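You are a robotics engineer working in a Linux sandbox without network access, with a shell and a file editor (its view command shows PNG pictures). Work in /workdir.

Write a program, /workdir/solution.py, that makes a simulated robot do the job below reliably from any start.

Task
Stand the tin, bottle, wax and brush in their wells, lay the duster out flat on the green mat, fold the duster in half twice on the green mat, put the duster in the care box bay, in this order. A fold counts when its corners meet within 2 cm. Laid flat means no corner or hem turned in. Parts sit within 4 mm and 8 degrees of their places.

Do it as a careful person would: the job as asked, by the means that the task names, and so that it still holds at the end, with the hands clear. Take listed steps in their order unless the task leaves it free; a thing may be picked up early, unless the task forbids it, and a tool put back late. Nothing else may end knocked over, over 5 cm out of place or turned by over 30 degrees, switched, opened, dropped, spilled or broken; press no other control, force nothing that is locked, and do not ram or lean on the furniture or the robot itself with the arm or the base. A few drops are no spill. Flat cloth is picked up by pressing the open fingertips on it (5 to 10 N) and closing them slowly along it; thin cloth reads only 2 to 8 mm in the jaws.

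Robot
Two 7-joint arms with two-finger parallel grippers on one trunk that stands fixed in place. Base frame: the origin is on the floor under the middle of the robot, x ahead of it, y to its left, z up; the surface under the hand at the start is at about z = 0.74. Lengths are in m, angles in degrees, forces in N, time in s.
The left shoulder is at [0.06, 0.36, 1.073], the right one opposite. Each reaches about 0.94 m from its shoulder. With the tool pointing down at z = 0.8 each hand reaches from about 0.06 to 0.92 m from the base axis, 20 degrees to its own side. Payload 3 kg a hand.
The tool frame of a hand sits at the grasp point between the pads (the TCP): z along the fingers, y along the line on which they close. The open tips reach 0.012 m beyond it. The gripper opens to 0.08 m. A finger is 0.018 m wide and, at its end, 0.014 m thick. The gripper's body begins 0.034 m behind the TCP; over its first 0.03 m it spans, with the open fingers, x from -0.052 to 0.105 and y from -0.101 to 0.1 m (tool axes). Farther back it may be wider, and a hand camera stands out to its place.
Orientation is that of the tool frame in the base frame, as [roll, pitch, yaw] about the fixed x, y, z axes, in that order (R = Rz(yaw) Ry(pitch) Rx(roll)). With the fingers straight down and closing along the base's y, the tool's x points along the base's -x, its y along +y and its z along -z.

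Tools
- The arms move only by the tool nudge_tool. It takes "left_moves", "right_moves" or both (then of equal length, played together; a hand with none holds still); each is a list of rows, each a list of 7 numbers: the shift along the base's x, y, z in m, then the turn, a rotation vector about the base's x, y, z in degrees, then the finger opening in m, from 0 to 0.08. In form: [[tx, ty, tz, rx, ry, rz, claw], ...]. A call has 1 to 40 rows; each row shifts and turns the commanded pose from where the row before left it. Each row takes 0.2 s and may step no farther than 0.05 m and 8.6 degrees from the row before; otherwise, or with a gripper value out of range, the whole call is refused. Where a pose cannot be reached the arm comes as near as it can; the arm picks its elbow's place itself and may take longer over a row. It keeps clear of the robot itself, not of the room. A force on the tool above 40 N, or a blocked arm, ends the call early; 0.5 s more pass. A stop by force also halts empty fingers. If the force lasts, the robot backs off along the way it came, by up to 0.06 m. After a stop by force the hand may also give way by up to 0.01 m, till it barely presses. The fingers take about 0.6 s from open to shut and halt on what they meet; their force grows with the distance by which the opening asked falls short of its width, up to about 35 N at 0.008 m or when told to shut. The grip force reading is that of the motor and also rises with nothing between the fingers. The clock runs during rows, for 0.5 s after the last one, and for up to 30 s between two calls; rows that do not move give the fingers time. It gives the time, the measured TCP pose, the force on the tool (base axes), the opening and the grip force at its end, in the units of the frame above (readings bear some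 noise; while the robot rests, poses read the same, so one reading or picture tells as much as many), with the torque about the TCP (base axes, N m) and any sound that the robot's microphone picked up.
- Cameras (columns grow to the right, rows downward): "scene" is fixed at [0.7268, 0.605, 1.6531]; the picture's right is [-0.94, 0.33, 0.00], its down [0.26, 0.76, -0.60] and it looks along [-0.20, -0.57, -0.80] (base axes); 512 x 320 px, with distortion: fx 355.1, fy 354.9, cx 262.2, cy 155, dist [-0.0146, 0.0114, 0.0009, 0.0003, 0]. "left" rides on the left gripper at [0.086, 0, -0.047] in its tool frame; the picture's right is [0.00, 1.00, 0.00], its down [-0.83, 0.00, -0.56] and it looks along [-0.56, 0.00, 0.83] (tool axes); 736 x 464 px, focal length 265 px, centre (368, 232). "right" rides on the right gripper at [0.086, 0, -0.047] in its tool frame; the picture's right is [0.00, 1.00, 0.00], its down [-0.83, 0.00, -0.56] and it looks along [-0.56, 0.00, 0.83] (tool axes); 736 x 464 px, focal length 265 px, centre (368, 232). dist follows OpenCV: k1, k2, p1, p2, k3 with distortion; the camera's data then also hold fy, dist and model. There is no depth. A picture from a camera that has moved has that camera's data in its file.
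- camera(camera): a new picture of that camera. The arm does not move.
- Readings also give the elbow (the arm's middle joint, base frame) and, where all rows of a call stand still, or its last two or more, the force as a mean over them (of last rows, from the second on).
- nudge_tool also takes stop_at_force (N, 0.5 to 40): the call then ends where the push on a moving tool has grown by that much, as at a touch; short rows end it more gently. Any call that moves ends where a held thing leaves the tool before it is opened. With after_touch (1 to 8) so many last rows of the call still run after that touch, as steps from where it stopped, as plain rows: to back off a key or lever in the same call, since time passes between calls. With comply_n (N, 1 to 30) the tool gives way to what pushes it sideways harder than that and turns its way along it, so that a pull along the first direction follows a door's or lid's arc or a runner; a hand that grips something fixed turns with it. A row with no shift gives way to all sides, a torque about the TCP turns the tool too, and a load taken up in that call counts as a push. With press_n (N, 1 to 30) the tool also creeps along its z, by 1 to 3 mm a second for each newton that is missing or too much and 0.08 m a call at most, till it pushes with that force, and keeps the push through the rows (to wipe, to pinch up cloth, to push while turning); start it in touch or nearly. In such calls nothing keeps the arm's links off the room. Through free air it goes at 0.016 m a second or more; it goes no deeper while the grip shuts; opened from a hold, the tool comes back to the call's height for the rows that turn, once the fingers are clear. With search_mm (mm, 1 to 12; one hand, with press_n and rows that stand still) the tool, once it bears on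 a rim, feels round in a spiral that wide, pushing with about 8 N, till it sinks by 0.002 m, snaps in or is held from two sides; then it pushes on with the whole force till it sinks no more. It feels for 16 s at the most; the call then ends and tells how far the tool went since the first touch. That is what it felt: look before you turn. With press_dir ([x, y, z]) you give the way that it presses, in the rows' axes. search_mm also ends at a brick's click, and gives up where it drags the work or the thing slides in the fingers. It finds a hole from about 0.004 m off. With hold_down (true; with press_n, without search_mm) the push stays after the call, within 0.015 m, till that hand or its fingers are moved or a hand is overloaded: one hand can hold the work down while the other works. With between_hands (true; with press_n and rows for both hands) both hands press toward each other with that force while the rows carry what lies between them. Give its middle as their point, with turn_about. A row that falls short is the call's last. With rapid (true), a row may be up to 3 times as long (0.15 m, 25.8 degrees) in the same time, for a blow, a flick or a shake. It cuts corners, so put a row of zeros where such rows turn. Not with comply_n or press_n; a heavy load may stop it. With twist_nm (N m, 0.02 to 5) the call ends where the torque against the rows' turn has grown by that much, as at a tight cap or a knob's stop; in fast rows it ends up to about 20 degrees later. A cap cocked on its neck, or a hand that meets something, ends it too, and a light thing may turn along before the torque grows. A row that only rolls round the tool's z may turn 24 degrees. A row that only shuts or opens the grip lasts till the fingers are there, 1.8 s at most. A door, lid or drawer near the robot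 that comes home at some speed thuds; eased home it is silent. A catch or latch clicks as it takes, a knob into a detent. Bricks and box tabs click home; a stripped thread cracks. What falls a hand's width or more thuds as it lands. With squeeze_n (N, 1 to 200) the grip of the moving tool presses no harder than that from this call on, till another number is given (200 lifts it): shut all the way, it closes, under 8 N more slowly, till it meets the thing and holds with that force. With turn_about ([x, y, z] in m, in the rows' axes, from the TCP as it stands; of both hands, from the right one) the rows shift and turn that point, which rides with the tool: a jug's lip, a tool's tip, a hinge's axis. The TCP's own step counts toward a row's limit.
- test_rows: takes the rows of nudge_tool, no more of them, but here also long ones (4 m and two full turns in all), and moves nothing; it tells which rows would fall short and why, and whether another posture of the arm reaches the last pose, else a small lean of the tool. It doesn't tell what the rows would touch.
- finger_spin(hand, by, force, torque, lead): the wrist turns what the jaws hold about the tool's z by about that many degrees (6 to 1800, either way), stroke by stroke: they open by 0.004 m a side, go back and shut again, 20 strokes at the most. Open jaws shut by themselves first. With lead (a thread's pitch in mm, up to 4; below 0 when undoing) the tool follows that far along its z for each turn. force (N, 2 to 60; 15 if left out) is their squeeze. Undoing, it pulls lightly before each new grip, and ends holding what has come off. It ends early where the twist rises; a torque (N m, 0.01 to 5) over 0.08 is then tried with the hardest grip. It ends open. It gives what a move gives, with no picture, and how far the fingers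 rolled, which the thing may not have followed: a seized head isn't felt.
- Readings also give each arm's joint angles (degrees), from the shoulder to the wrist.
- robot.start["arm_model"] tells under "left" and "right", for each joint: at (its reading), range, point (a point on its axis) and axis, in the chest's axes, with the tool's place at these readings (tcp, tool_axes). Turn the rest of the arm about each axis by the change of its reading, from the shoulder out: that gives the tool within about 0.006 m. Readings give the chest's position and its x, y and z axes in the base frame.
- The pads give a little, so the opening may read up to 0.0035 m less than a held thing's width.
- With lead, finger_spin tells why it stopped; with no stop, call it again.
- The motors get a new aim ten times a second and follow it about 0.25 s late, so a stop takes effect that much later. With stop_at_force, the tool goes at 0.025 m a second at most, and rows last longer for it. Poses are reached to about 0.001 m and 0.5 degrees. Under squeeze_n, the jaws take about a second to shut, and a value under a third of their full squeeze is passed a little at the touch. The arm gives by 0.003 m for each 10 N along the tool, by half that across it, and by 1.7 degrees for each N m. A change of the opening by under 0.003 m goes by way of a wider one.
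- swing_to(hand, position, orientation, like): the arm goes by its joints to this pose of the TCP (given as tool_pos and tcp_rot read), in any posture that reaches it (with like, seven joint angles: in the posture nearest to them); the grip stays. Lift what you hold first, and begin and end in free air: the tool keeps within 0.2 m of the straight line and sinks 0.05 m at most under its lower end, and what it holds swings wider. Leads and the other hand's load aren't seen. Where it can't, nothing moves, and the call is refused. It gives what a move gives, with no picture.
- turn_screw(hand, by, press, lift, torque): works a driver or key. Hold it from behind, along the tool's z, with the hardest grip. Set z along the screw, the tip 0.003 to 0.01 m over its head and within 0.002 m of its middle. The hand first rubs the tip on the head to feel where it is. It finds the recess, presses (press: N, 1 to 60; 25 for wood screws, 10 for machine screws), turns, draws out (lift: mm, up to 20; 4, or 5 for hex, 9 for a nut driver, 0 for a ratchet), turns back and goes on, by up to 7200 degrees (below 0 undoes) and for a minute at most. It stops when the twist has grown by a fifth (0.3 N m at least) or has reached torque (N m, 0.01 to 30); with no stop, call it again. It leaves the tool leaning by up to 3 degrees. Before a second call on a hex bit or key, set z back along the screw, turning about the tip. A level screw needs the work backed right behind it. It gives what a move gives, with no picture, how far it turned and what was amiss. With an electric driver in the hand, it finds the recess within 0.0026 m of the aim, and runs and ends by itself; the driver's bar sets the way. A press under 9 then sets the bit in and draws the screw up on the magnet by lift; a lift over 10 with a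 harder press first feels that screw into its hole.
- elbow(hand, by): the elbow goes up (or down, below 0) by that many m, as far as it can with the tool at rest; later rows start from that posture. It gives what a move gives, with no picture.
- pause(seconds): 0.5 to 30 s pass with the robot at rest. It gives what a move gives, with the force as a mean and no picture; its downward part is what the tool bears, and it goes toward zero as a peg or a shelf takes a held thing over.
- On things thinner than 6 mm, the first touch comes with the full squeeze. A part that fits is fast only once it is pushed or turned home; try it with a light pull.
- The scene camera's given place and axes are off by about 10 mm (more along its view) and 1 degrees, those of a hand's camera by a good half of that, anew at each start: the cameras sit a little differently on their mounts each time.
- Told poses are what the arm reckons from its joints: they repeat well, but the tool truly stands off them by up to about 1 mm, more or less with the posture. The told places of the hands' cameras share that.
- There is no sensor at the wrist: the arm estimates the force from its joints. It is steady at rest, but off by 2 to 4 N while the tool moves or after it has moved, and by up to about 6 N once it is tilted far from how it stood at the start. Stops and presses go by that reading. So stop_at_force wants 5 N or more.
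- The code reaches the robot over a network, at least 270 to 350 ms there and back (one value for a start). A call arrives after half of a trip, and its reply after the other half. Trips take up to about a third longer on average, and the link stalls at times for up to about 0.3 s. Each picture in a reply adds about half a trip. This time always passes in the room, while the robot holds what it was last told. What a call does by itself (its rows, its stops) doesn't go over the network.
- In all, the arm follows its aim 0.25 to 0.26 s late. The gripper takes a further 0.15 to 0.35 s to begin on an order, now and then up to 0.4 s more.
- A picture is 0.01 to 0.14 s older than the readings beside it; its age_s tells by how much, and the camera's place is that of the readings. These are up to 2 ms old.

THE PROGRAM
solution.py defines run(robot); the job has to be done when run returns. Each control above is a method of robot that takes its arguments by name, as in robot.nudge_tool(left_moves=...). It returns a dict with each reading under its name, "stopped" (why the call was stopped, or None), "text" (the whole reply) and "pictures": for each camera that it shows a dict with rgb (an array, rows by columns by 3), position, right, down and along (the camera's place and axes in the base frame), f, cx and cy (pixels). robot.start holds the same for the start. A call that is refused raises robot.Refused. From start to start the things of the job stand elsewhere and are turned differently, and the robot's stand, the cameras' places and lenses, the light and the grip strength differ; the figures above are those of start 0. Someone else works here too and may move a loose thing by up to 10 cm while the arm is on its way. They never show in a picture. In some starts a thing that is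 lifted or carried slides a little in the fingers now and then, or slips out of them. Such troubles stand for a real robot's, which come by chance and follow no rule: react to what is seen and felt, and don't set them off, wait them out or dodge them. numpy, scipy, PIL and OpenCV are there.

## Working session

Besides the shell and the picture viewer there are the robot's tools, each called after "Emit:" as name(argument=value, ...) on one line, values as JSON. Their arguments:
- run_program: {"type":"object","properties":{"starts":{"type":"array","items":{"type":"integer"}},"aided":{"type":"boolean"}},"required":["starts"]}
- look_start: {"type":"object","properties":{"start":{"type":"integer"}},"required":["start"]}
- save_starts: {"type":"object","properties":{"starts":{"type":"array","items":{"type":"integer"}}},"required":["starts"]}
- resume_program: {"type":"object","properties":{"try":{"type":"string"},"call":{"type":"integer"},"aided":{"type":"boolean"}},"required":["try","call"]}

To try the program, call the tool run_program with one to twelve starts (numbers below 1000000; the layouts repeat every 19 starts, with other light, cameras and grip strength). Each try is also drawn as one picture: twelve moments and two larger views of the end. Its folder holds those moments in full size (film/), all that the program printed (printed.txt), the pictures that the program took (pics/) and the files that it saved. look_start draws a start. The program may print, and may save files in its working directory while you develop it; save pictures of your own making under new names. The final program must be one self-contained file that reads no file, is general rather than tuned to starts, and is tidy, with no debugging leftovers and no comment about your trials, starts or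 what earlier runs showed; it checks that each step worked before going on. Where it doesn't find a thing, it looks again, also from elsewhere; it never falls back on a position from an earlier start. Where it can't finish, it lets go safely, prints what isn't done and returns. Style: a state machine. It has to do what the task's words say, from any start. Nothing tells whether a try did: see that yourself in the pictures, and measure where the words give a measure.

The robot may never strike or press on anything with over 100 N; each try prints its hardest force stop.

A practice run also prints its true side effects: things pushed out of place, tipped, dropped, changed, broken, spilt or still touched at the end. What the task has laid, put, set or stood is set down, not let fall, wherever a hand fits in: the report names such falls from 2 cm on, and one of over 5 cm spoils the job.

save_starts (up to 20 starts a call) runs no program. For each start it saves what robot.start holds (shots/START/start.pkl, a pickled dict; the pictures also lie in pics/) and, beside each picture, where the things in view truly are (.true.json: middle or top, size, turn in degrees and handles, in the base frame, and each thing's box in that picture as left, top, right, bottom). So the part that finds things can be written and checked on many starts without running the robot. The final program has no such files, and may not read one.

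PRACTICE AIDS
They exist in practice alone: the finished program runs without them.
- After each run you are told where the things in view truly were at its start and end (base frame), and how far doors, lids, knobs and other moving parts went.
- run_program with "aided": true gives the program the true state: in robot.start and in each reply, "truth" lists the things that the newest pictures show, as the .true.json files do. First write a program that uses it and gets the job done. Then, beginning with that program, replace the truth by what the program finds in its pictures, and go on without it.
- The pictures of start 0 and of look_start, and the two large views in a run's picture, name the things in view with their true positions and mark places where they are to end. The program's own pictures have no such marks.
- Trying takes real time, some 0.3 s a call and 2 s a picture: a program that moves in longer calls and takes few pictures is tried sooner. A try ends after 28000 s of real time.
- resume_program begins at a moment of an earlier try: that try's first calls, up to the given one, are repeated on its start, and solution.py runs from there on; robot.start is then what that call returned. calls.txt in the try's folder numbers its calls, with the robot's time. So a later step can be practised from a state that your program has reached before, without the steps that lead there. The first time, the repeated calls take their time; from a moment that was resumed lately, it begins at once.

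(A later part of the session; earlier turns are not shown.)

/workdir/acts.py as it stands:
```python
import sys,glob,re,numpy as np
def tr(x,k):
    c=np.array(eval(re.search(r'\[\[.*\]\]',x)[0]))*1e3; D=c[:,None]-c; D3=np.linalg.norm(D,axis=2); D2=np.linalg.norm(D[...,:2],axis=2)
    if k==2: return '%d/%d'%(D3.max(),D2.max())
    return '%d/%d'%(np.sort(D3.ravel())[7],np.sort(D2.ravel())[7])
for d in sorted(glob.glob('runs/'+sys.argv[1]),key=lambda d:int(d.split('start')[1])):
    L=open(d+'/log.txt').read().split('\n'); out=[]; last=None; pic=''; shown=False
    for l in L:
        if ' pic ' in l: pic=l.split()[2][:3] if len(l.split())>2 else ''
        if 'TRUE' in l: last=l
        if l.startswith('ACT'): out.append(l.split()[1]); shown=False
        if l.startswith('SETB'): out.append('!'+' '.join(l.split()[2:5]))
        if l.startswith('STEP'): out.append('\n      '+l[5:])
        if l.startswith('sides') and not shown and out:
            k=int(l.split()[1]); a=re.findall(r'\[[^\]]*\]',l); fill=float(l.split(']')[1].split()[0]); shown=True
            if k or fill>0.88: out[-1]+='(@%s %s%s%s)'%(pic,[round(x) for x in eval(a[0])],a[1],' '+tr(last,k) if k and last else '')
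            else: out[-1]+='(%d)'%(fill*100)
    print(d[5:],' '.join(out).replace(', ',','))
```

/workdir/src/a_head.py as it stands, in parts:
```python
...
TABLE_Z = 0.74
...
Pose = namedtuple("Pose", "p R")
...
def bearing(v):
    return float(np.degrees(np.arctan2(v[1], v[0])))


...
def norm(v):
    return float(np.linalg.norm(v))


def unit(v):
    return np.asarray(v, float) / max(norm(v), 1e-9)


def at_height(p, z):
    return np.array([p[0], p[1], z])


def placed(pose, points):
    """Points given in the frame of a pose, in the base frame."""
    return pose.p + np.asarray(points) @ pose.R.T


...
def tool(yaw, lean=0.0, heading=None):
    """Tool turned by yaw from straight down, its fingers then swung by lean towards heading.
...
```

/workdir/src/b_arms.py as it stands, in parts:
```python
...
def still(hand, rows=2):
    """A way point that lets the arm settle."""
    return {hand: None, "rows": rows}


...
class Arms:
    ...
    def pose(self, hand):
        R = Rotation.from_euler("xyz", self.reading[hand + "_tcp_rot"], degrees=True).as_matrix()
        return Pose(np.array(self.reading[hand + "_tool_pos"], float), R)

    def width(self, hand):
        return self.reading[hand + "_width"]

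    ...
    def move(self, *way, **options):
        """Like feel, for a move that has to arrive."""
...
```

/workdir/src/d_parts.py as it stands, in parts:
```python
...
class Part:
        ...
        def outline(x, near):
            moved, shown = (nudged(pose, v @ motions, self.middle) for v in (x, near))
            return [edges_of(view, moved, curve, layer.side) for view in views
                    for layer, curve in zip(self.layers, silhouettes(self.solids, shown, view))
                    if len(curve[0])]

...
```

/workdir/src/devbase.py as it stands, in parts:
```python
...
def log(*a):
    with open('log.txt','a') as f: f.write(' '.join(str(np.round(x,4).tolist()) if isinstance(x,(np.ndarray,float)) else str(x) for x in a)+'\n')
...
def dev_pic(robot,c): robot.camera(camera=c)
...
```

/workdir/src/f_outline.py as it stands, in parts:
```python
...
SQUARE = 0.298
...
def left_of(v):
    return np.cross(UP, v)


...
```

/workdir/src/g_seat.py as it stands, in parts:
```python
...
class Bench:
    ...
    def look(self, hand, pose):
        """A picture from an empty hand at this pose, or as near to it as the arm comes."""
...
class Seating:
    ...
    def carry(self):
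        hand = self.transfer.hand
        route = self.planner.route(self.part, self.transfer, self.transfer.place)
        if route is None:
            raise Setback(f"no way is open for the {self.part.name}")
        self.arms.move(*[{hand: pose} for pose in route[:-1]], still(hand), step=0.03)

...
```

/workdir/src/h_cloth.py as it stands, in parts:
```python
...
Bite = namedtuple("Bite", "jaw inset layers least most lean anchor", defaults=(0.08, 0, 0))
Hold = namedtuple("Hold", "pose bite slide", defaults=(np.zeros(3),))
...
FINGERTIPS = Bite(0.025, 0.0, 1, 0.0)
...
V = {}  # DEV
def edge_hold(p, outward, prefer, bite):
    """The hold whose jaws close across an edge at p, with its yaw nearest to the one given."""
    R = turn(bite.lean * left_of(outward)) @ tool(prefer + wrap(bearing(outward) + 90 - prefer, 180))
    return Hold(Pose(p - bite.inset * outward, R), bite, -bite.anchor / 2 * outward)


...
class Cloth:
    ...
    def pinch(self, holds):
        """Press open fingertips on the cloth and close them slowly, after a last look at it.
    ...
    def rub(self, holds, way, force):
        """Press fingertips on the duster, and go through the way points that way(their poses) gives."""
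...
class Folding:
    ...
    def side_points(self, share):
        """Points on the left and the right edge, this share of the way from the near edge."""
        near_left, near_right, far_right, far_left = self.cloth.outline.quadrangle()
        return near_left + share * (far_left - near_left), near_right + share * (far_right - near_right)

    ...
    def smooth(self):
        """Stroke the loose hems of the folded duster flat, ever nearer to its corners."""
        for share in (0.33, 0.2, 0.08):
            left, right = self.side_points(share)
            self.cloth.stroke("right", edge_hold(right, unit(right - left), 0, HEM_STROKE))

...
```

```bash
cd /workdir && cat src/i_job.py src/devbase.py; cat x6.py 2>/dev/null || cat src/x6.py; cat ex.sh; cat mk.sh
```

```text
# ------------------------------------------------------------------ the job

MOST_SETBACKS, MOST_TRIES, FUSSY_FOLDS = 40, 40, 6
# Besides a step's own setbacks, an odd picture can leave the geometry without an answer.
TROUBLES = (Setback, ValueError, LookupError, StopIteration, cv2.error)


class GiveUp(Exception):
    """A step has been tried as often as makes sense."""


class Job:
    """The state machine: each state does one step, and gives the state that comes next."""

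    def __init__(self, robot):
        self.robot, self.arms = robot, Arms(robot)
        self.bench = Bench(robot, self.arms)
        self.cloth = Cloth(self.bench)
        self.spreading, self.folding = Spreading(self.cloth), Folding(self.cloth)
        self.seating = None
        self.folds, self.stowed, self.setbacks = 0, False, 0
        self.tries, self.since = Counter(), Counter()

    def run(self):
        state = self.survey
        while state:
            if time.time() - self.robot.t0 > V.get('real', 1e9) and state == self.spread_duster: return  # DEV
            try:
                state = state()
            except GiveUp as reason:
                print(f"Giving up: {reason}")
                state = self.give_up
            except (*TROUBLES, self.robot.Refused) as trouble:
                print(f"Setback: {trouble}")
                log('SETBACK', trouble, '' if isinstance(trouble, Setback) else __import__('traceback').format_exc())  # DEV
                self.setbacks += 1
                if self.setbacks >= V.get('setbacks', 99): return  # DEV
                state = self.recover if self.setbacks < MOST_SETBACKS else self.give_up
                if self.setbacks > MOST_SETBACKS + 2:
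                    state = self.report

    def survey(self):
        if V.get('exp'): restore(self.bench, V['run']); self.bench.move_box(self.bench.box); exec(open('/workdir/src/' + V['exp']).read(), {**globals(), 'job': self, 'A': self.arms, 'C': self.cloth, 'F': self.folding, 'robot': self.robot}); return None  # DEV
        if V.get('run'): restore(self.bench, V['run']); self.folds = V.get('folds', 0); self.bench.seated = set(PARTS); return self.judge_duster  # DEV
        self.bench.survey(self.setbacks)
        if V.get('skip'): self.bench.seated = set(PARTS); self.bench.parts = {}; return self.judge_duster  # DEV
        return self.choose_part

    def review(self):
        if V.get('skip'): return self.finish if self.stowed else self.judge_duster  # DEV
        self.bench.overview(self.setbacks)
        return self.choose_part

    def choose_part(self):
        for name, part in PARTS.items():
            if name not in self.bench.seated:
                if name not in self.bench.parts:
                    raise Setback(f"the {name} is not in sight")
                self.seating = Seating(self.bench, part)
                return self.pick_part
        if V.get('parts'): return self.finish  # DEV
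        return self.finish if self.stowed else self.judge_duster

    def pick_part(self):
        self.count("pick up a part")
        self.seating.pick()
        return self.carry_part

    def carry_part(self):
        self.seating.carry()
        return self.seat_part

    def seat_part(self):
        self.seating.set_down()
        return self.check_seat if self.seating.to_well else self.review

    def check_seat(self):
        self.seating.check_seat()
        return self.review

    def judge_duster(self):
        """Look at the duster, and go on from how it truly lies."""
        self.cloth.look()
        outline, folding = self.cloth.outline, self.folding
        if self.folds == 2 and outline.area < 0.4 * SQUARE ** 2:
            return self.check_bay if ground_level(self.bench.box, outline.middle) > TABLE_Z else self.judge_folds
        self.folds = min(self.folds, 1)
        if self.folds == 1 and not self.since["smooth corners"] and folding.lies_folded(1):
            return self.smooth_corners
        if self.folds == 1 and folding.lies_folded(1, neatly=self.tries["fold once"] <= FUSSY_FOLDS):
            return self.fold_again
        if self.folds and V.get('once'): return None  # DEV
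        self.folds = 0
        folding.lies_folded(0); log('skew', outline.skew() * 1000)  # DEV
        return self.judge_flatness if self.spreading.lies_open() else self.spread_duster

    def judge_flatness(self):
        """Tidy the open duster, and lay it anew if it is not flat even then."""
        folding, since = self.folding, self.since
        if self.cloth.outline.gaps().max() >= TURNED_IN:
            return self.turn_out_corner if since["turn out"] < 2 else self.spread_duster
        if self.spreading.slack() and since["stretch"] < 3:
            return self.stretch_duster
        if not folding.lies_folded(0):
            return self.spread_duster
        return self.fold_once if folding.lies_on_mat() else self.slide_duster

    def judge_folds(self):
        """Tidy the twice folded duster, and begin anew if its corners do not meet even then."""
        folding, since = self.folding, self.since
        if not folding.lies_folded(2):
            return self.unfold_duster
        if not since["draw"] and (self.cloth.outline.rumples > RUMPLED or not folding.lies_on_mat()):
            return self.draw_duster
        if not since["smooth"]:
            return self.smooth_duster
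        neatly = not since["stow"] and self.tries["fold again"] <= FUSSY_FOLDS / 2
        return self.stow_duster if folding.lies_folded(2, neatly) else self.unfold_duster

    def count(self, step, anew=False):
        """Note a try of a step; one that lays the duster anew forgets how it was tidied."""
        if step in ('stretch', 'turn out', 'slide', 'unfold', 'smooth corners', 'smooth', 'draw', 'stow', 'fold once', 'fold again'): log('ACT', {'smooth corners': 'corners', 'fold once': 'fold1', 'fold again': 'fold2'}.get(step, step))  # DEV
        if anew:
            self.since.clear()
        self.tries[step] += 1
        self.since[step] += 1
        if self.tries[step] > MOST_TRIES:
            raise GiveUp(f"too many tries to {step}")

    def spread_duster(self):
        if self.tries['spread'] >= V.get('layings', 99): return None  # DEV
        self.count("spread", anew=True)
        self.spreading.step()
        return self.judge_duster

    def turn_out_corner(self):
        self.count("turn out")
        self.spreading.turn_out()
        return self.judge_duster

    def stretch_duster(self):
        self.count("stretch")
        self.spreading.stretch()
        return self.judge_duster

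    def slide_duster(self):
        self.count("slide")
        self.spreading.slide()
        return self.judge_duster

    def fold_once(self):
        holds = self.folding.first_holds()
        if holds is None:
            return self.spread_duster
        self.count("fold once", anew=True)
        self.folding.fold_once(holds)
        self.folds = 1
        return self.judge_duster

    def smooth_corners(self):
        self.count("smooth corners")
        self.folding.smooth_corners()
        return self.judge_duster

    def fold_again(self):
        self.count("fold again")
        self.folding.fold_again()
        self.folds = 2
        return self.judge_duster

    def draw_duster(self):
        self.count("draw")
        self.folding.draw_left()
        return self.judge_duster

    def smooth_duster(self):
        self.count("smooth")
        self.folding.smooth()
        return self.review

    def unfold_duster(self):
        self.count("unfold")
        if self.tries['unfold'] >= V.get('cycles', 99): return None  # DEV
        self.folds = 0
        self.spreading.unfold()
        return self.judge_duster

    def stow_duster(self):
        self.count("stow")
        if V.get('nostow'): return None  # DEV
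        return self.check_bay if self.folding.stow() else self.draw_duster

    def check_bay(self):
        self.cloth.look(placed(self.bench.box, BAY_MIDDLE - [0.04, 0, 0]))
        log('in bay', self.folding.lies_in_bay(), (self.cloth.outline.middle - placed(self.bench.box, BAY_MIDDLE)) * 1000)  # DEV
        if not (self.folding.lies_folded(2) and self.folding.lies_in_bay()):
            return self.unfold_duster
        self.stowed = True
        if V.get('after'): exec(open('/workdir/src/' + V['after']).read(), {**globals(), 'job': self, 'A': self.arms, 'C': self.cloth, 'F': self.folding, 'robot': self.robot})  # DEV
        return self.review

    def recover(self):
        """Set down what the hands hold, and lift them clear for a new look."""
        self.free_hands()
        return self.survey if self.bench.mat is None else self.review

    def free_hands(self):
        if self.seating:
            self.seating.put_back()
        self.cloth.put_down()
        low = {h: raised(pose, 0.07) for h, pose in self.arms.aim.items() if pose.p[2] < 0.85}
        if low:
            self.arms.feel(low, step=0.02)

    def give_up(self):
        self.free_hands()
        return self.finish

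    def finish(self):
        self.arms.park(*HANDS)
        return self.report

    def report(self):
        undone = [f"the {name} is not in its well" for name in PARTS if name not in self.bench.seated]
        if not self.stowed:
            undone += [f"the duster has {self.folds} of its 2 folds and is not stowed in the bay"]
        print("Not done: " + "; ".join(undone) if undone else "The job is done.")


def run(robot):
    robot = Spy(robot); V.update(variant() if robot.start['t'] < 1 else pop_variant())  # DEV
    Job(robot).run()


import os, re, time, pickle
def log(*a):
    with open('log.txt','a') as f: f.write(' '.join(str(np.round(x,4).tolist()) if isinstance(x,(np.ndarray,float)) else str(x) for x in a)+'\n')
def start_no(): return int(re.findall(r'start(\d+)',os.getcwd())[-1])
class Spy:
    def __init__(s,robot):
        s.r=robot; s.start=robot.start; s.Refused=robot.Refused; s.n=0; s.last=robot.start; s.truth={}; s.note(robot.start); s.t0=time.time()
    def note(s,o):
        for t in o.get('truth',[]): s.truth[t['name']]=t
    def __getattr__(s,name):
        def f(**k):
            o=getattr(s.r,name)(**k); s.n+=1; s.note(o)
            if name=='camera':
                d=s.truth.get('duster')
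                import glob
                fs=sorted(glob.glob('pics/*.png'))
                log(f"#{s.n} pic {os.path.basename(fs[-1]) if fs else ''}")
                if fs:
                    with open('shots.pkl','ab') as g: pickle.dump(dict(file=fs[-1],n=s.n,truth=dict(s.truth),now=[t['name'] for t in o.get('truth',[])],jaw=s.last.get(k['camera']+'_width',0.08)),g)
            elif name=='test_rows':
                if 'short' in o['text']: log(f"#{s.n} test",o['text'][:200])
            else:
                s.last=o
                for h in HANDS:
                    if h+'_moves' in k or name!='nudge_tool':
                        log(f"#{s.n} t={o['t']} r={time.time()-s.t0:.0f} {h} {o[h+'_tool_pos']} rot {o[h+'_tcp_rot']} F {o[h+'_ft_force']} w {o[h+'_width']} q {[round(x) for x in o[h+'_joint angles']]}",{a:b for a,b in k.items() if 'moves' not in a} or '',o['stopped'] or '')
            return o
        return f

TN={'tin':'dubbin tin','bottle':'oil bottle','wax':'wax block','brush':'horsehair brush'}
def off_truth(robot,part,pose):
    t=robot.truth.get(TN[part.name])
    if pose is None or t is None: return None if pose is None else np.round(pose.p,4).tolist()
    c=placed(pose,part.middle); return 'ERR',np.round((c-t['centre'])*1e3,1).tolist()+([] if part.is_round else [round(wrap(bearing(pose.R[:,0])-t['yaw']-90,180),1)])+([] if pose.R[2,2]>0.9 else ['LYING'])
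def log_cloth(robot):
    d=robot.truth.get('duster')
    if d:
        c=np.array(d['own_corners']); D=np.linalg.norm(c[:,None]-c,axis=2)*1e3
        log('   TRUE',d['lies_open'],d['own_corners'],'top',d['top_z'],'' if np.sort(D.ravel())[7]>60 else f'all {D.max():.0f}' if D.max()<100 else f'pairs {np.sort(D.ravel())[4:8:2].round()}')
def dev_pic(robot,c): robot.camera(camera=c)
def restore(B,d):
    B.errors,B.casts,mat,box=pickle.load(open(f'/workdir/runs/{d}/cal.dev','rb')); B.mat,B.box=Pose(*mat),Pose(*box)
def pop_variant():
    L=open('/workdir/queue.txt').read().strip().split('\n'); open('/workdir/queue.txt','w').write('\n'.join(L[1:])+'\n'); log('VARIANT',L[0]); print(L[0]); return {**dict(skip=1,setbacks=1,layings=0),**eval('dict('+L[0]+')')}
def variant():
    L=eval(open('/workdir/variants.txt').read()); v={**L.get('all',{}),**L.get(start_no(),{})}; log('VARIANT',v); return v
def rel(msg):
    c=np.array(robot.truth['duster']['own_corners'])[order]*1e3; D=c[:,None]-c
    log('STEP',msg,'L2-L1',(c[1]-c[0]).round().astype(int).tolist(),'L3-L4',(c[2]-c[3]).round().astype(int).tolist(),*(['|',*['(%d %d %d)'%(*(p-c[0])[:2],p[2]-740) for p in c],'%d/%d'%(np.linalg.norm(D,axis=2).max(),np.linalg.norm(D[...,:2],axis=2).max())] if abs(D).max()<120 else []))
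C.look()
c=np.array(robot.truth['duster']['own_corners']); i=np.argsort(c[:,1]); order=[*sorted(i[:2],key=lambda k:c[k,2]),*sorted(i[2:],key=lambda k:-c[k,2])]
order=V.get('order',order); log('order',order); rel('start')
share=V.get('share',0.35); left,right=F.side_points(share); across=unit(right-left)
if V.get('pre'):
    hold=Hold(Pose(left+V.get('at',0.04)*across,tool(0)),FINGERTIPS._replace(jaw=0.0,layers=2))
    C.rub({'right':hold},lambda low:[{'right':low['right'].p+V['pre']*across,'step':0.002},still('right')],V.get('force',5))
    dev_pic(robot,'right'); rel('pre')
bite=Bite(*V.get('bite',(0.04,0.013)),2,0.001,0.08,*V.get('la',(2.5,1.2)))
C.pinch({'right':edge_hold(left,-across,0,bite)}); rel('w %.1f'%(A.width('right')*1e3))
start=placed(A.pose('right'),(0,0,0.012)); end=right-(bite.inset+bite.jaw/2-V.get('over',0.003))*across-0.003*left_of(across)
def tips_at(p,height,lean):
    R=tool(bearing(across)+90,lean,bearing(-across)); return {'right':Pose(at_height(p,TABLE_Z+height)-0.012*R[:,2],R)}
C.carry([tips_at(start+(s+(1-np.cos(np.pi*s))/2)/2*(end-start),0.004+0.01*s+V.get('arc',0.05)*np.sin(np.pi*s),np.interp(s,(0,0.15,0.5),(0,5,25))) for s in np.linspace(0,1,12)[1:]],0.025)
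C.holds={}
A.move({**tips_at(end+0.012*across,0.014,25),'right_jaw':0.02,'rows':4})
A.move(tips_at(end+0.045*across,0.032,25),tips_at(end+0.06*across,0.09,0),step=0.015)
C.look(); rel('folded')
if V.get('smooth'): F.smooth(); C.look(); rel('smoothed')
for d in $(ls -d runs/$1 | sort -V); do echo "${d#runs/} $(grep VARIANT $d/log.txt | sed "s/.*x[0-9]*.py',\?//")"; grep -E '^(STEP|SETB)' $d/log.txt | sed 's/, /,/g; s/^STEP/   /' | grep -v -E '^ +start' | cut -c1-150; done
#!/bin/bash
cd /workdir; python3 build.py a_head b_arms c_view d_bench d_parts e_plan f_outline devbase g_seat h_cloth ${@:-i_job}; python3 -m pyflakes solution.py 2>/dev/null | grep -v -E 'redefinition|imported' | head; python3 -c "import solution"
```

```bash
cd /workdir && ls -d runs/05[89]* runs/06*; bash ex.sh '05[89]_*'; bash ex.sh '06*_*'; cat t_w.py; python3 t_w.py '05[4-7]_*' 2>&1 | tail -60
```

```text
runs/058_start137
runs/059_start137
runs/060_start137
058_start137 pre=0.010
    pre L2-L1 [0,4,7] L3-L4 [0,-5,0]
    w 2.8 L2-L1 [0,4,7] L3-L4 [6,-1,-9]
    folded L2-L1 [-1,4,3] L3-L4 [6,13,3] | (0 0 1) (-1 4 4) (8 12 20) (2 -1 17) 23/14
059_start137 bite=(0.058,0.022)
    w 3.4 L2-L1 [-1,4,7] L3-L4 [-8,-6,-1]
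    folded L2-L1 [0,4,6] L3-L4 [2,19,-1] | (0 0 1) (0 4 7) (-2 27 16) (-4 8 17) 30/27
060_start137 bite=(0.034,0.010)
    w 1.9 L2-L1 [0,4,7] L3-L4 [-4,26,-16]
    folded L2-L1 [0,4,6] L3-L4 [-38,187,-9]
import glob,re,numpy as np
for d in sorted(glob.glob('runs/05[0-9]_start*')):
    L=open(d+'/log.txt').read().split('\n')
    for i,l in enumerate(L):
        if l.startswith('ACT fold2'):
            seg=[]
            for m in L[i+1:]:
                if m.startswith('ACT'): break
                seg.append(m)
            w=[m for m in seg if m.startswith('pinched')]
            if not w: continue
            j=seg.index(w[0]); calls=[m for m in seg[:j] if m.startswith('#') and ' t=' in m]
            def P(m): return np.array(eval(re.search(r'right (\[[^\]]*\])',m)[1])), eval(re.search(r' F (\[[^\]]*\])',m)[1])
            p0,F0=P(calls[-2]); p1,F1=P(calls[-1])
            tr=[m for m in seg if 'TRUE' in m]
            c=np.array(eval(re.search(r'\[\[.*\]\]',tr[-1])[0]))*1e3; D=np.linalg.norm((c[:,None]-c)[...,:2],axis=2).max()
            sh=[m for m in seg if m.startswith('shift')][0]
            prev=[m for m in L[:i] if m.startswith('sides')][-1]
            print(d[5:].replace('start',''),re.sub(r'(\.\d)\d+',r'\1',w[0].split('[')[1].split(']')[0]),'xy%d'%D,'p',p0[:2].round(2),'dz %.1f'%((p1-p0)[2]*1e3),'z %.1f'%(p1[2]*1e3-740),'F0',F0,'F1',F1,sh.split(']')[1][1:],'L'+sh.split()[-1],len(calls))
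050_55 6.5 xy8 p [0.56 0.03] dz -1.3 z 15.0 F0 [-0.1, -0.8, 0.2] F1 [-1.4, 1.9, 8.3] [-12, 38 L2 3
051_11 6.1 xy11 p [ 0.54 -0.02] dz -3.1 z 13.8 F0 [2.0, 1.1, 1.4] F1 [0.4, 3.3, 7.7] [-13, 37 L2 3
051_27 6.5 xy14 p [ 0.49 -0.05] dz -2.8 z 14.0 F0 [-0.4, -0.8, 1.4] F1 [-0.2, 2.2, 7.0] [-12, 38 L3 3
051_30 3.3 xy17 p [ 0.55 -0.02] dz -3.1 z 13.9 F0 [-2.2, -1.3, -1.1] F1 [-0.5, 1.1, 9.2] [-13, 37 L3 3
051_46 2.3 xy283 p [ 0.49 -0.04] dz -3.9 z 14.7 F0 [-0.2, 0.3, 0.8] F1 [-1.8, 2.2, 7.7] [-11, 32 L3 3
051_46 3.0 xy82 p [ 0.5  -0.06] dz -2.9 z 14.6 F0 [1.3, 0.7, 0.8] F1 [0.4, 2.8, 7.0] [-12, 32 L4 3
051_49 11.9 xy15 p [ 0.55 -0.02] dz -2.5 z 14.1 F0 [-0.3, 1.8, -0.4] F1 [-0.3, 3.3, 6.8] [-12, 38 L3 3
051_65 3.4 xy20 p [ 0.49 -0.05] dz -3.5 z 14.2 F0 [0.4, 0.0, 0.2] F1 [-0.2, 2.8, 7.4] [-12, 38 L2 3
051_68 3.1 xy15 p [ 0.55 -0.02] dz -3.8 z 13.8 F0 [0.5, 1.3, -0.2] F1 [1.2, 3.7, 7.2] [-12, 37 L2 3
051_87 6.1 xy16 p [ 0.54 -0.02] dz -3.9 z 13.3 F0 [0.5, 1.3, -1.1] F1 [-1.8, 4.5, 9.4] [-11, 38 L3 3
052_49 11.0 xy52 p [ 0.54 -0.02] dz -2.9 z 14.3 F0 [0.7, 2.1, -0.1] F1 [-0.5, 3.0, 7.3] [-12, 38 L2 3
053_49 3.3 xy28 p [ 0.53 -0.02] dz -2.4 z 14.9 F0 [0.6, 1.9, -0.1] F1 [0.1, 3.0, 7.2] [-11, 21 L3 3
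054_49 11.2 xy23 p [ 0.54 -0.02] dz -3.5 z 14.3 F0 [0.8, 1.4, -0.2] F1 [0.3, 3.2, 7.0] [-12, 38 L3 3
055_38 4.3 xy21 p [0.56 0.06] dz -3.6 z 14.2 F0 [0.3, 1.3, 0.9] F1 [1.3, 3.2, 7.7] [-12, 37 L2 3
055_39 6.5 xy9 p [0.5 0. ] dz -4.1 z 13.5 F0 [0.3, -2.1, 0.9] F1 [-1.0, 2.7, 8.5] [-12, 38 L2 3
055_40 4.2 xy18 p [ 0.5  -0.07] dz -4.5 z 14.0 F0 [1.0, 0.6, 0.4] F1 [2.6, 1.9, 8.9] [-13, 36 L2 3
055_41 5.4 xy19 p [ 0.5  -0.07] dz -3.3 z 13.9 F0 [-1.5, 1.5, 0.5] F1 [-1.6, 4.8, 8.7] [-11, 38 L2 3
055_42 8.8 xy211 p [0.5  0.06] dz -3.7 z 13.8 F0 [1.8, -0.3, 0.9] F1 [1.4, 3.3, 6.1] [-14, 36 L3 3
055_42 6.3 xy27 p [0.5  0.06] dz -3.7 z 13.7 F0 [2.8, 0.4, 0.7] F1 [1.5, 2.7, 8.3] [-12, 38 L2 3
055_44 2.8 xy295 p [0.46 0.  ] dz -3.7 z 14.5 F0 [-1.2, -1.1, 0.6] F1 [-1.2, 2.1, 6.9] [-12, 37 L2 3
055_44 2.8 xy25 p [0.46 0.  ] dz -3.8 z 14.6 F0 [-1.8, -1.0, 0.5] F1 [-1.5, 3.8, 7.6] [-15, 35 L4 3
055_44 9.5 xy219 p [0.46 0.01] dz -4.6 z 14.3 F0 [-1.0, -0.6, 0.6] F1 [-1.1, 3.8, 8.7] [-12, 38 L2 3
055_48 5.3 xy15 p [ 0.61 -0.12] dz -3.6 z 13.6 F0 [-1.1, -1.6, -1.4] F1 [-1.1, 2.8, 9.6] [-12, 38 L3 3
055_50 2.5 xy290 p [0.51 0.01] dz -4.0 z 14.3 F0 [-2.0, 1.9, 1.8] F1 [-1.9, 4.2, 8.4] [-12, 38 L3 3
055_50 3.1 xy10 p [ 0.5 -0. ] dz -4.7 z 14.3 F0 [-0.2, 3.6, 2.2] F1 [-1.1, 3.8, 5.9] [-15, 35 L4 3
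055_52 6.5 xy13 p [0.6  0.03] dz -4.0 z 13.5 F0 [-1.3, -0.7, -0.5] F1 [-0.8, 1.4, 7.2] [-12, 37 L2 3
055_54 6.8 xy10 p [ 0.56 -0.07] dz -3.8 z 14.2 F0 [-1.0, 0.9, 1.8] F1 [-0.1, 2.7, 7.8] [-13, 37 L2 3
055_56 5.4 xy18 p [ 0.46 -0.04] dz -4.7 z 13.5 F0 [-1.7, -0.3, -0.5] F1 [-0.8, 2.6, 7.4] [-12, 38 L2 3
056_102 4.4 xy19 p [ 0.56 -0.06] dz -3.6 z 13.9 F0 [0.5, 0.0, 0.9] F1 [0.7, 1.6, 8.4] [-11, 39 L2 3
056_109 8.2 xy295 p [0.6  0.03] dz -2.6 z 13.8 F0 [1.2, 0.1, 0.7] F1 [0.9, 2.9, 8.4] [-12, 38 L2 3
056_109 8.0 xy283 p [0.6  0.02] dz -4.3 z 13.6 F0 [1.4, 1.0, 1.0] F1 [1.1, 3.7, 7.7] [-15, 35 L4 3
056_113 6.5 xy13 p [ 0.46 -0.04] dz -5.1 z 13.7 F0 [-0.4, -1.1, 0.1] F1 [-0.5, 1.8, 7.4] [-12, 38 L3 3
056_123 3.1 xy33 p [ 0.55 -0.12] dz -2.8 z 13.5 F0 [0.9, 0.0, -0.3] F1 [-1.6, 3.7, 8.3] [-12, 38 L2 3
056_125 5.6 xy9 p [ 0.55 -0.02] dz -3.4 z 14.2 F0 [0.2, -0.7, 2.1] F1 [0.7, 2.2, 7.5] [-12, 38 L2 3
056_127 6.5 xy14 p [ 0.5  -0.04] dz -4.2 z 14.0 F0 [0.8, 0.4, -0.5] F1 [1.0, 3.7, 8.7] [-11, 38 L2 3
056_129 11.5 xy291 p [ 0.55 -0.02] dz -3.5 z 13.8 F0 [-0.4, -1.5, 0.6] F1 [-3.2, 0.8, 9.8] [-11, 38 L3 3
056_129 11.2 xy283 p [ 0.55 -0.02] dz -4.9 z 13.3 F0 [0.1, -1.6, 1.0] F1 [0.0, -0.5, 7.1] [-13, 36 L4 3
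056_131 3.5 xy18 p [0.55 0.03] dz -3.2 z 14.2 F0 [-1.1, -0.7, 1.2] F1 [-1.0, 3.0, 6.6] [-13, 37 L3 3
056_131 3.2 xy15 p [0.56 0.03] dz -4.4 z 13.7 F0 [-1.3, 1.9, 1.0] F1 [-0.5, 3.9, 7.3] [-12, 38 L2 3
056_43 3.3 xy31 p [0.56 0.03] dz -2.8 z 14.2 F0 [2.5, -1.0, -0.1] F1 [2.4, 1.6, 8.1] [-12, 37 L3 3
056_96 11.5 xy286 p [0.51 0.  ] dz -3.8 z 14.2 F0 [-0.4, 0.6, -0.5] F1 [-0.3, 2.7, 5.4] [-12, 38 L2 3
056_96 11.5 xy277 p [ 0.51 -0.  ] dz -3.5 z 13.7 F0 [1.6, 2.0, -0.1] F1 [-1.1, 1.5, 9.4] [-14, 36 L4 3
057_133 3.2 xy29 p [0.56 0.06] dz -2.0 z 14.4 F0 [-1.0, -0.1, -0.8] F1 [-0.1, 1.3, 8.7] [-13, 37 L2 3
057_134 3.1 xy24 p [0.51 0.  ] dz -3.3 z 13.4 F0 [-0.1, 0.2, -0.1] F1 [-1.9, 1.7, 8.3] [-13, 36 L2 3
057_135 3.2 xy22 p [ 0.49 -0.07] dz -1.8 z 14.0 F0 [1.0, 2.8, 1.9] F1 [-2.1, 3.2, 8.6] [-12, 38 L2 3
057_136 5.8 xy11 p [ 0.51 -0.07] dz -1.8 z 14.1 F0 [0.7, 0.5, 1.1] F1 [-0.5, 2.4, 8.5] [-12, 37 L2 3
057_137 3.1 xy290 p [0.5  0.05] dz -3.5 z 13.8 F0 [-1.2, 1.1, 1.0] F1 [0.0, 2.0, 8.0] [-12, 38 L2 3
057_137 3.4 xy12 p [0.51 0.05] dz -3.8 z 13.8 F0 [-0.7, -1.1, 1.3] F1 [0.4, 1.8, 6.7] [-13, 41 L4 3
057_137 2.8 xy287 p [0.5  0.05] dz -2.1 z 14.2 F0 [-1.2, -0.1, 2.9] F1 [-0.1, 1.4, 7.3] [-12, 37 L2 3
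057_139 3.0 xy37 p [0.46 0.  ] dz -3.4 z 14.2 F0 [1.9, -0.6, -0.7] F1 [-0.2, 1.9, 7.7] [-12, 37 L2 3
057_139 4.1 xy20 p [0.46 0.  ] dz -2.8 z 14.1 F0 [-0.4, 0.5, 0.0] F1 [0.5, 2.8, 8.3] [-12, 38 L3 3
057_141 3.5 xy52 p [ 0.5  -0.05] dz -0.7 z 14.9 F0 [-1.3, -1.7, 0.3] F1 [-3.0, 1.9, 8.2] [-12, 37 L2 3
057_143 6.5 xy12 p [ 0.61 -0.12] dz -3.6 z 12.9 F0 [0.5, -1.0, -0.3] F1 [0.3, 3.6, 7.5] [-12, 38 L2 3
057_145 5.5 xy6 p [0.51 0.  ] dz -1.9 z 14.0 F0 [-2.7, 0.9, 2.0] F1 [-1.0, 2.0, 8.6] [-12, 38 L2 3
057_146 3.4 xy9 p [ 0.5  -0.04] dz -4.1 z 14.0 F0 [-1.2, -1.4, 1.0] F1 [-0.7, 1.7, 7.6] [-12, 37 L2 3
057_147 6.0 xy8 p [0.6  0.03] dz -2.4 z 13.7 F0 [-0.5, 0.7, 0.8] F1 [-1.6, 3.7, 8.3] [-13, 37 L2 3
057_151 8.6 xy292 p [ 0.46 -0.05] dz -2.7 z 13.8 F0 [0.9, 0.4, 1.6] F1 [-1.9, 3.4, 10.5] [-12, 37 L2 3
057_151 3.6 xy25 p [ 0.47 -0.06] dz -4.4 z 14.0 F0 [0.5, -1.2, 2.0] F1 [-0.8, 1.8, 8.1] [-14, 39 L4 3
```

```bash
cd /workdir && python3 acts.py '057_*' | cut -c1-700
```

```text
057_start133 tip(50) tip(@160 [-12,-18,-10,-9][7,3,3,3]) stretch(@169 [-5,-10,-4,-8][5,3,1,4]) slide(@176 [-8,-8,-3,-9][5,3,1,5]) fold1(@193 [9,0,-4,-2][13,6,1,7] 18/18) corners(@205 [8,-1,-5,-1][14,5,2,5] 18/17) hem(87) hem(@237 [-4,-6,-6,-1][5,1,-2,2]) stretch(@246 [-1,-3,-3,-2][4,1,-2,3]) fold1(@261 [3,0,-3,-2][6,3,1,1] 4/3) corners(@272 [1,-1,-6,-1][6,2,1,2] 5/4) fold2(@283 [1,1,-2,3][5,2,2,3] 43/29) draw(@294 [19,-5,-22,-20][6,8,2,-4] 42/33) smooth(@314 [14,1,-12,-9][6,4,2,-2] 34/27) unfold(34) tip(40) tip(43)
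057_start134 tip(49) hem(41) tip(43) tip(80) hem(@212 [-8,-6,-6,-5][1,5,3,-2]) stretch(@221 [-8,-7,-7,-5][2,6,3,-2]) stretch(@230 [-6,-5,-5,-4][1,6,2,-2]) fold1(@245 [-2,-1,-4,-1][3,4,0,0] 21/11) corners(@257 [-3,0,-6,-1][2,3,0,1] 14/5) fold2(@267 [-1,6,1,2][2,7,3,3] 36/24) smooth(@287 [6,10,0,0][3,11,2,3] 23/23) unfold(43) tip(35) tip(33) tip(46)
057_start135 !wax is not !brush is not(18) tip !fingers did not(23) tip !fingers did not(23) tip(47) tip(40) tip(45) hem(83) hem(@254 [-7,-5,-8,-5][2,0,1,1]) stretch(@263 [-5,-4,-4,-3][3,0,3,1]) fold1(@278 [5,-8,-7,2][5,7,-2,1] 9/9) corners(@289 [5,-5,-8,1][5,5,-1,0] 9/8) fold2(@300 [11,-2,-2,0][3,4,1,1] 27/22) smooth(@319 [10,-1,-2,1][3,4,2,1] 18/16) unfold(49) tip(63) hem(@366 [-4,-1,-23,-9][4,3,5,25]) turn(@373 [-2,-2,-16,-12][3,3,6,27]) turn(@379 [-2,-2,-15,-12][2,3,6,30])
057_start136 tip(41) tip(71) hem(@176 [-2,-1,-19,-7][9,4,6,27]) turn(@183 [-2,-1,-16,-9][8,4,6,29]) turn(@189 [-2,-1,-17,-9][8,4,6,28]) hem(@207 [-6,-2,-8,-5][3,4,8,1]) stretch(@216 [-2,-4,-5,-2][3,3,9,0]) fold1(@231 [2,-1,-6,-2][5,6,0,-1] 18/9) corners(@243 [-1,-2,-4,0][2,3,1,1] 14/7) fold2(@253 [2,2,1,2][3,2,7,3] 25/11) smooth(@273 [3,4,2,2][3,3,8,3] 15/7) stow(@285 [2,-2,-10,-9][5,4,3,-4] 18/3) 
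      stowed [[1,-2,1],[0,-2,4],[2,1,18]] 18/3 rumples 37 
      diag stroke [[0,-3,1],[0,-1,3],[-3,-5,27]] 27/5 rumples 0 !right arm fell
057_start137 tip !fingers did not(24) tip(44) tip(@175 [-7,-5,-4,-3][4,3,2,6]) fold1(@191 [0,-1,-4,0][5,5,-1,1] 7/4) corners(@202 [-1,0,-7,0][5,5,0,1] 8/4) fold2 !fingers did not(@219 [-10,1,-5,-2][3,4,1,3] 8/4) fold2(@230 [-3,-2,-11,4][6,1,3,-1] 19/12) smooth(@250 [0,-3,-9,4][6,3,2,-1] 12/7) stow(@262 [6,-3,-30,-9][9,6,2,-10] 17/12) unfold(53) tip(65) hem(@311 [-7,-13,-20,-2][0,3,42,4]) turn(@318 [-6,-12,-17,-3][0,4,39,4]) turn(@324 [-6,-12,-17,-3][0,4,38,4]) hem(@340 [-3,-3,-12,-4][2,2,0,-1]) fold1(@355 [3,0,-7,0][4,4,0,1] 8/4) corners(@366 [1,-1,-6,-1][3,2,1,2] 7/3) fold2 !fingers did not(@382 [-14,1,-9,-3][0,2,3,7] 12/6)
057_start139 tip !fingers did not(27) tip(53) hem(77) hem(@195 [-5,-3,-9,-3][5,3,3,5]) fold1(@210 [2,0,-7,-1][6,6,-1,0] 9/4) corners(@222 [1,-2,-11,0][5,4,-1,0] 9/6) fold2(@233 [7,0,-3,2][4,6,3,2] 43/37) smooth(@254 [9,4,1,2][4,9,5,2] 29/25) unfold(37) tip(50) hem(86) hem(@314 [-4,-4,-9,-1][4,10,-1,4]) stretch(@323 [-4,-4,-9,1][4,11,-1,5]) stretch(@331 [-4,-4,-8,1][4,11,-1,5]) stretch(@340 [-3,-2,-4,0][3,11,-1,6]) turn(@346 [-4,-3,-4,0][3,6,-1,6]) fold1(@361 [3,-5,-1,3][2,9,2,1] 21/8) corners(@372 [0,-2,-3,2][2,7,-1,1] 19/7) fold2(@382 [8,-3,-20,5][4,0,-6,6] 22/20) draw(@393 [13,3,-4,-7][6,4,6,2] 20/20) smooth(@413 [14,5,0,-7][5,5,7,1] 20/20) unfold(35)
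057_start141 tip !duster has slipped(30) tip(46) hem(46) tip(41) tip !fingers did not(40) hem(73) tip(83) hem(@269 [-12,-2,-5,-14][21,5,0,2]) turn(@276 [-12,-2,-5,-15][20,5,0,2]) turn(@283 [-13,-2,-5,-16][21,5,0,2]) hem(@299 [-2,0,-13,-11][5,2,2,19]) turn(@305 [-4,-5,-11,-4][3,2,0,0]) stretch(@314 [-3,-3,-5,-2][2,2,0,-1]) fold1(@329 [-1,-1,-2,-2][3,2,-1,1] 64/64) corners(@340 [-3,-1,-5,-2][2,2,0,0] 65/65) fold2(@351 [-3,-2,-1,7][5,1,12,4] 56/52) draw(@361 [4,0,-6,-8][4,2,8,-2] 61/58) smooth(@380 [9,2,-2,-5][4,2,6,-1] 22/17) stow(@392 [-36,12,-22,-2][1,15,-2,4] 33/26) unfold(31)
057_start143 tip(39) tip(80) hem(@182 [-3,-5,-10,-2][1,2,-1,3]) stretch(@191 [-2,-3,-4,-1][2,1,0,2]) slide(@198 [-7,-3,-3,0][2,0,1,2]) fold1(@214 [2,0,-4,0][6,3,1,-2] 5/3) corners(@225 [1,0,-6,-1][5,3,1,-1] 5/4) fold2(@236 [4,2,-1,1][4,1,3,3] 22/12) smooth(@257 [6,2,-1,1][3,1,2,3] 12/5) stow(@269 [3,3,-13,-11][4,4,3,-2] 13/10) 
      stowed [[1,-3,6],[1,7,11],[3,1,12]] 13/9 rumples 0 
      diag stroke [[1,-3,4],[3,0,10],[0,5,11]] 12/8 rumples 0 !right arm fell
057_start145 tip !fingers did not(24) tip(48) tip(42) hem(42) tip(43) tip(38) tip(40) tip(@289 [-15,-7,-8,-3][4,7,1,0]) stretch(@298 [-4,-7,-10,-5][4,12,0,-1]) turn(@304 [-4,-7,-11,-6][4,6,-1,-1]) fold1(@319 [-2,-2,-3,1][6,4,3,0] 16/5) corners(@330 [0,-2,-5,2][5,3,3,1] 15/7) fold2(@341 [4,2,2,1][3,2,3,3] 23/6) smooth(@361 [4,2,2,1][3,4,3,3] 10/7) stow(@373 [6,1,-12,-6][4,7,1,-2] 12/6) 
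      stowed [[5,-4,6],[2,0,7],[1,1,12]] 12/6 rumples 20 
      diag stroke [[4,-7,5],[1,-2,5],[0,-4,14]] 14/8 rumples 0 !right arm fell
057_start146 !in row 15(17) tip(40) tip(50) tip(70) tip(62) hem(@227 [-10,3,-12,-11][7,4,6,45]) turn(@233 [-11,2,-9,-10][7,4,6,46]) turn(@240 [-11,2,-8,-13][7,4,6,44]) hem(@256 [-5,1,-6,-4][16,5,9,4]) turn(@263 [-3,-1,-7,-2][12,5,9,2]) turn(@269 [-4,0,-7,-4][11,5,9,3]) hem(@286 [-4,-3,-4,-3][5,7,4,6]) fold1(@301 [-2,1,-2,0][4,7,0,2] 6/6) corners(@312 [-1,0,-3,0][2,5,0,2] 4/4) fold2(@322 [-3,3,1,0][3,0,8,1] 21/9) smooth(@343 [4,4,0,1][3,2,6,2] 14/6) stow(@355 [10,1,-17,-11][7,7,2,-4] 23/20) 
      stowed [[0,4,2],[0,20,12],[1,9,19]] 23/19 rumples 28 
      diag stroke [[0,3,2],[0,17,10],[2,7,16]] 19/17 rumples 4 !right arm fell
057_start147 tip !fingers did not(23) tip(34) tip(55) tip(80) tip !fingers did not(78) tip(56) hem(87) hem(@268 [-1,2,-7,-1][3,7,1,3]) slide(@275 [-4,1,-2,-1][4,5,2,6]) fold1(@290 [1,0,-2,2][6,4,2,0] 14/5) corners(@301 [-1,1,-4,1][5,2,2,1] 11/3) fold2(@312 [0,4,4,4][3,1,8,2] 22/8) smooth(@331 [4,5,2,4][3,3,6,2] 18/6) stow(@343 [2,2,-5,-8][4,4,3,0] 25/16) 
      stowed [[0,4,12],[6,4,16],[7,15,20]] 25/16 rumples 81 
      diag stroke [[0,0,10],[3,1,11],[0,8,19]] 20/7 rumples 0 !right arm fell
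057_start151 tip(51) tip(@159 [-3,-14,-20,-1][7,5,-1,4]) stretch(@168 [-2,-15,-20,0][8,6,-1,4]) stretch(@177 [-4,-12,-8,-4][6,4,2,4]) stretch(@186 [-4,-13,-8,-2][7,4,2,4]) fold1(@202 [10,-5,-4,2][7,13,-1,2] 14/14) corners(@213 [8,-3,-5,3][6,12,-2,3] 17/17) hem(85) hem(@246 [-4,-4,-7,-3][5,2,1,3]) stretch(@255 [-1,0,-2,-1][4,3,2,1]) slide(@262 [-2,-3,-6,1][5,3,1,2]) fold1(@277 [3,1,-2,1][4,4,0,2] 8/4) corners(@288 [0,1,-4,2][3,3,2,2] 7/5) fold2 !fingers did not(@304 [-11,4,-2,-3][5,2,4,9] 16/10) fold2(@315 [11,-1,2,2][5,9,8,3] 29/25) smooth(@334 [14,-1,2,3][5,7,6,2] 26/22) unfold(46) tip(77) hem(84) hem(80)
```

```bash
cd /workdir && cat > src/x7.py <<'EOF'
def rel(msg):
    c=np.array(robot.truth['duster']['own_corners'])[order]*1e3; D=c[:,None]-c
    log('STEP',msg,'L2-L1',(c[1]-c[0]).round().astype(int).tolist(),'L3-L4',(c[2]-c[3]).round().astype(int).tolist(),'z',(c[2:,2]-740).round().tolist(),*(['|',*['(%d %d %d)'%(*(p-c[0])[:2],p[2]-740) for p in c],'%d/%d'%(np.linalg.norm(D,axis=2).max(),np.linalg.norm(D[...,:2],axis=2).max())] if abs(D).max()<120 else []))
def sides(): return ' '+str(((C.outline.sides()-SQUARE/2)*1e3).round().astype(int).tolist())
C.look()
order=V.get('order',[2,3,0,1]); log('order',order); rel('begin')
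share=V.get('share',0.35); left,right=F.side_points(share); across=unit(right-left)
bite=Bite(*V.get('bite',(0.04,0.013)),2,0.001,0.08,*V.get('la',(2.5,1.2)))
oc=C.close
def close(hands,settle,**o):
    if o: o['press_n']=V.get('press',8)
    oc(hands,settle,**o)
    if hands: dev_pic(robot,'right'); rel('shut %.1f'%(A.width('right')*1e3))
C.close=close
C.pinch({'right':edge_hold(left,-across,0,bite)}); dev_pic(robot,'right'); rel('w %.1f'%(A.width('right')*1e3))
start=placed(A.pose('right'),(0,0,0.012)); end=right-(bite.inset+bite.jaw/2-V.get('over',0.003))*across-0.003*left_of(across)
def tips_at(p,height,lean):
    R=tool(bearing(across)+90,lean,bearing(-across)); return {'right':Pose(at_height(p,TABLE_Z+height)-0.012*R[:,2],R)}
if V.get('fold',1):
    C.carry([tips_at(start+(s+(1-np.cos(np.pi*s))/2)/2*(end-start),0.004+0.01*s+V.get('arc',0.05)*np.sin(np.pi*s),np.interp(s,(0,0.15,0.5),(0,5,25))) for s in np.linspace(0,1,12)[1:]],0.025)
    dev_pic(robot,'right'); rel('laid %.1f'%(A.width('right')*1e3))
    C.holds={}
    A.move({**tips_at(end+0.012*across,0.014,25),'right_jaw':0.02,'rows':4})
    A.move(tips_at(end+0.045*across,0.032,25),tips_at(end+0.06*across,0.09,0),step=0.015)
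    C.look(); rel('folded'+sides())
if V.get('smooth'): F.smooth(); C.look(); rel('smoothed'+sides())
for sh,at,d,force in V.get('tug',[]):
    left,right=F.side_points(sh); across=unit(right-left)
    hold=Hold(Pose(right-at*across,tool(V.get('tyaw',0))),FINGERTIPS._replace(jaw=V.get('tjaw',0.0),layers=4))
    C.rub({'right':hold},lambda low:[{'right':low['right'].p+d*across,'step':0.003},still('right')],force)
    C.look(); rel('tug'+sides())
EOF
cat > queue.txt <<'EOF'
run='057_start137',exp='x7.py',smooth=1,tug=[(0.15,0.055,0.015,4)]
run='057_start137',exp='x7.py',press=15,fold=0
run='057_start137',exp='x7.py',la=(2.5,1.7),fold=0
EOF
```

```text
(no output)
```

Emit:
resume_program(try="057_start137", call=165, aided=true)

```text
start 137: the program ran to its end; ended at 545 s after 35 calls; force stops 0; side effects: none; picture: runs/061_start137/film.png
truly, at the start (base frame, m): dubbin tin middle [0.39, 0.327, 0.754], turned -102.0 degrees; oil bottle middle [0.54, 0.419, 0.779], turned -92.0 degrees; wax block middle [0.44, 0.245, 0.757], turned 98.0 degrees; horsehair brush middle [0.589, 0.079, 0.757], turned -108.0 degrees; duster middle [0.55, -0.101, 0.761], its own corners [[0.49, -0.003, 0.741], [0.542, -0.099, 0.741], [0.671, -0.155, 0.748], [0.484, -0.101, 0.741]], 22% lying open; green mat top [0.578, -0.08, 0.74], turned -90.0 degrees; care box bay top [0.591, 0.245, 0.746], turned -90.0 degrees; wooden care box middle [0.628, 0.245, 0.753], turned -90.0 degrees; pocket panel middle [0.668, -0.395, 0.759], turned -90.0 degrees; order box lid flap middle [0.598, 0.587, 0.741], turned to 0.0 degrees (shut 90.0, open 0.0); ring tab middle [0.863, -0.317, 0.759], turned -90.0 degrees; flap panel middle [0.758, -0.395, 0.759], turned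 -90.0 degrees
truly, at the end (base frame, m): dubbin tin middle [0.73, 0.326, 0.76], turned -109.0 degrees; oil bottle middle [0.728, 0.261, 0.785], turned -86.0 degrees; wax block middle [0.729, 0.21, 0.763], turned 90.0 degrees; horsehair brush middle [0.728, 0.16, 0.763], turned -90.0 degrees; duster middle [0.514, -0.173, 0.747], its own corners [[0.446, -0.248, 0.756], [0.452, -0.236, 0.751], [0.449, -0.247, 0.741], [0.448, -0.244, 0.745]], 27% lying open; green mat top [0.578, -0.08, 0.74], turned -90.0 degrees; care box bay top [0.591, 0.245, 0.746], turned -90.0 degrees; order box right lid wing middle [0.489, 0.688, 0.741], turned to 0.0 degrees (shut 90.0, open 0.0); order box lid flap middle [0.598, 0.587, 0.741], turned to 0.0 degrees (shut 90.0, open 0.0); order box lid middle [0.598, 0.691, 0.741], turned to 0.0 degrees (shut 90.0, open 0.0); order box right back ear middle [0.48, 0.8, 0.741], turned to 0.0 degrees (shut 90.0, open 0.0); order box back wall middle [0.598, 0.799, 0.741], turned to -0.0 degrees (shut 90.0, open 0.0); order box left lid wing middle [0.707, 0.688, 0.741], turned to 0.0 degrees (shut 90.0, open 0.0); order box right side middle [0.48, 0.911, 0.741], turned to 0.0 degrees (shut 90.0, open 0.0)
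truly, parts that move: order box lid flap turns from 90 (shut) to 0 (open) degrees: 0 at the start, 0 to 0 on the way, 0 at the end; order box right lid wing turns from 90 (shut) to 0 (open) degrees: 0 at the start, 0 to 0 on the way, 0 at the end; order box lid turns from 90 (shut) to 0 (open) degrees: 0 at the start, 0 to 0 on the way, 0 at the end; order box right back ear turns from 90 (shut) to 0 (open) degrees: 0 at the start, 0 to 0 on the way, 0 at the end; order box back wall turns from 90 (shut) to 0 (open) degrees: -0 at the start, -0 to -0 on the way, -0 at the end; order box left lid wing turns from 90 (shut) to 0 (open) degrees: 0 at the start, 0 to 0 on the way, 0 at the end; order box right side turns from 90 (shut) to 0 (open) degrees: 0 at the start, 0 to 0 on the way, 0 at the end
run='057_start137',exp='x7.py',smooth=1,tug=[(0.15,0.055,0.015,4)]
```

Emit:
resume_program(try="057_start137", call=165, aided=true)

```text
start 137: the program ran to its end; ended at 460 s after 9 calls; force stops 0; side effects: care cloth is still touched; picture: runs/062_start137/film.png
truly, at the start (base frame, m): dubbin tin middle [0.39, 0.327, 0.754], turned -102.0 degrees; oil bottle middle [0.54, 0.419, 0.779], turned -92.0 degrees; wax block middle [0.44, 0.245, 0.757], turned 98.0 degrees; horsehair brush middle [0.589, 0.079, 0.757], turned -108.0 degrees; duster middle [0.55, -0.101, 0.761], its own corners [[0.49, -0.003, 0.741], [0.542, -0.099, 0.741], [0.671, -0.155, 0.748], [0.484, -0.101, 0.741]], 22% lying open; green mat top [0.578, -0.08, 0.74], turned -90.0 degrees; care box bay top [0.591, 0.245, 0.746], turned -90.0 degrees; wooden care box middle [0.628, 0.245, 0.753], turned -90.0 degrees; pocket panel middle [0.668, -0.395, 0.759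], turned -90.0 degrees; order box lid flap middle [0.598, 0.587, 0.741], turned to 0.0 degrees (shut 90.0, open 0.0); ring tab middle [0.863, -0.317, 0.759], turned -90.0 degrees; flap panel middle [0.758, -0.395, 0.759], turned -90.0 degrees
truly, at the end (base frame, m): dubbin tin middle [0.73, 0.326, 0.76], turned -109.0 degrees; oil bottle middle [0.728, 0.261, 0.785], turned -86.0 degrees; wax block middle [0.729, 0.21, 0.763], turned 90.0 degrees; horsehair brush middle [0.728, 0.16, 0.763], turned -90.0 degrees; duster middle [0.518, -0.084, 0.745], its own corners [[0.46, 0.033, 0.777], [0.463, 0.03, 0.761], [0.449, -0.229, 0.741], [0.448, -0.225, 0.748]], 46% lying open; green mat top [0.578, -0.08, 0.74], turned -90.0 degrees; care box bay top [0.591, 0.245, 0.746], turned -90.0 degrees; wooden care box middle [0.628, 0.245, 0.753], turned -90.0 degrees; order box right lid wing middle [0.489, 0.688, 0.741], turned to 0.0 degrees (shut 90.0, open 0.0); order box lid flap middle [0.598, 0.587, 0.741], turned to 0.0 degrees (shut 90.0, open 0.0); order box lid middle [0.598, 0.691, 0.741], turned to 0.0 degrees (shut 90.0, open 0.0); order box right back ear middle [0.48, 0.8, 0.741], turned to 0.0 degrees (shut 90.0, open 0.0); order box back wall middle [0.598, 0.799, 0.741], turned to -0.0 degrees (shut 90.0, open 0.0); order box left lid wing middle [0.707, 0.688, 0.741], turned to 0.0 degrees (shut 90.0, open 0.0); order box right side middle [0.48, 0.911, 0.741], turned to 0.0 degrees (shut 90.0, open 0.0)
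truly, parts that move: order box lid flap turns from 90 (shut) to 0 (open) degrees: 0 at the start, 0 to 0 on the way, 0 at the end; order box right lid wing turns from 90 (shut) to 0 (open) degrees: 0 at the start, 0 to 0 on the way, 0 at the end; order box lid turns from 90 (shut) to 0 (open) degrees: 0 at the start, 0 to 0 on the way, 0 at the end; order box right back ear turns from 90 (shut) to 0 (open) degrees: 0 at the start, 0 to 0 on the way, 0 at the end; order box back wall turns from 90 (shut) to 0 (open) degrees: -0 at the start, -0 to -0 on the way, -0 at the end; order box left lid wing turns from 90 (shut) to 0 (open) degrees: 0 at the start, 0 to 0 on the way, 0 at the end; order box right side turns from 90 (shut) to 0 (open) degrees: 0 at the start, 0 to 0 on the way, 0 at the end
run='057_start137',exp='x7.py',press=15,fold=0
```

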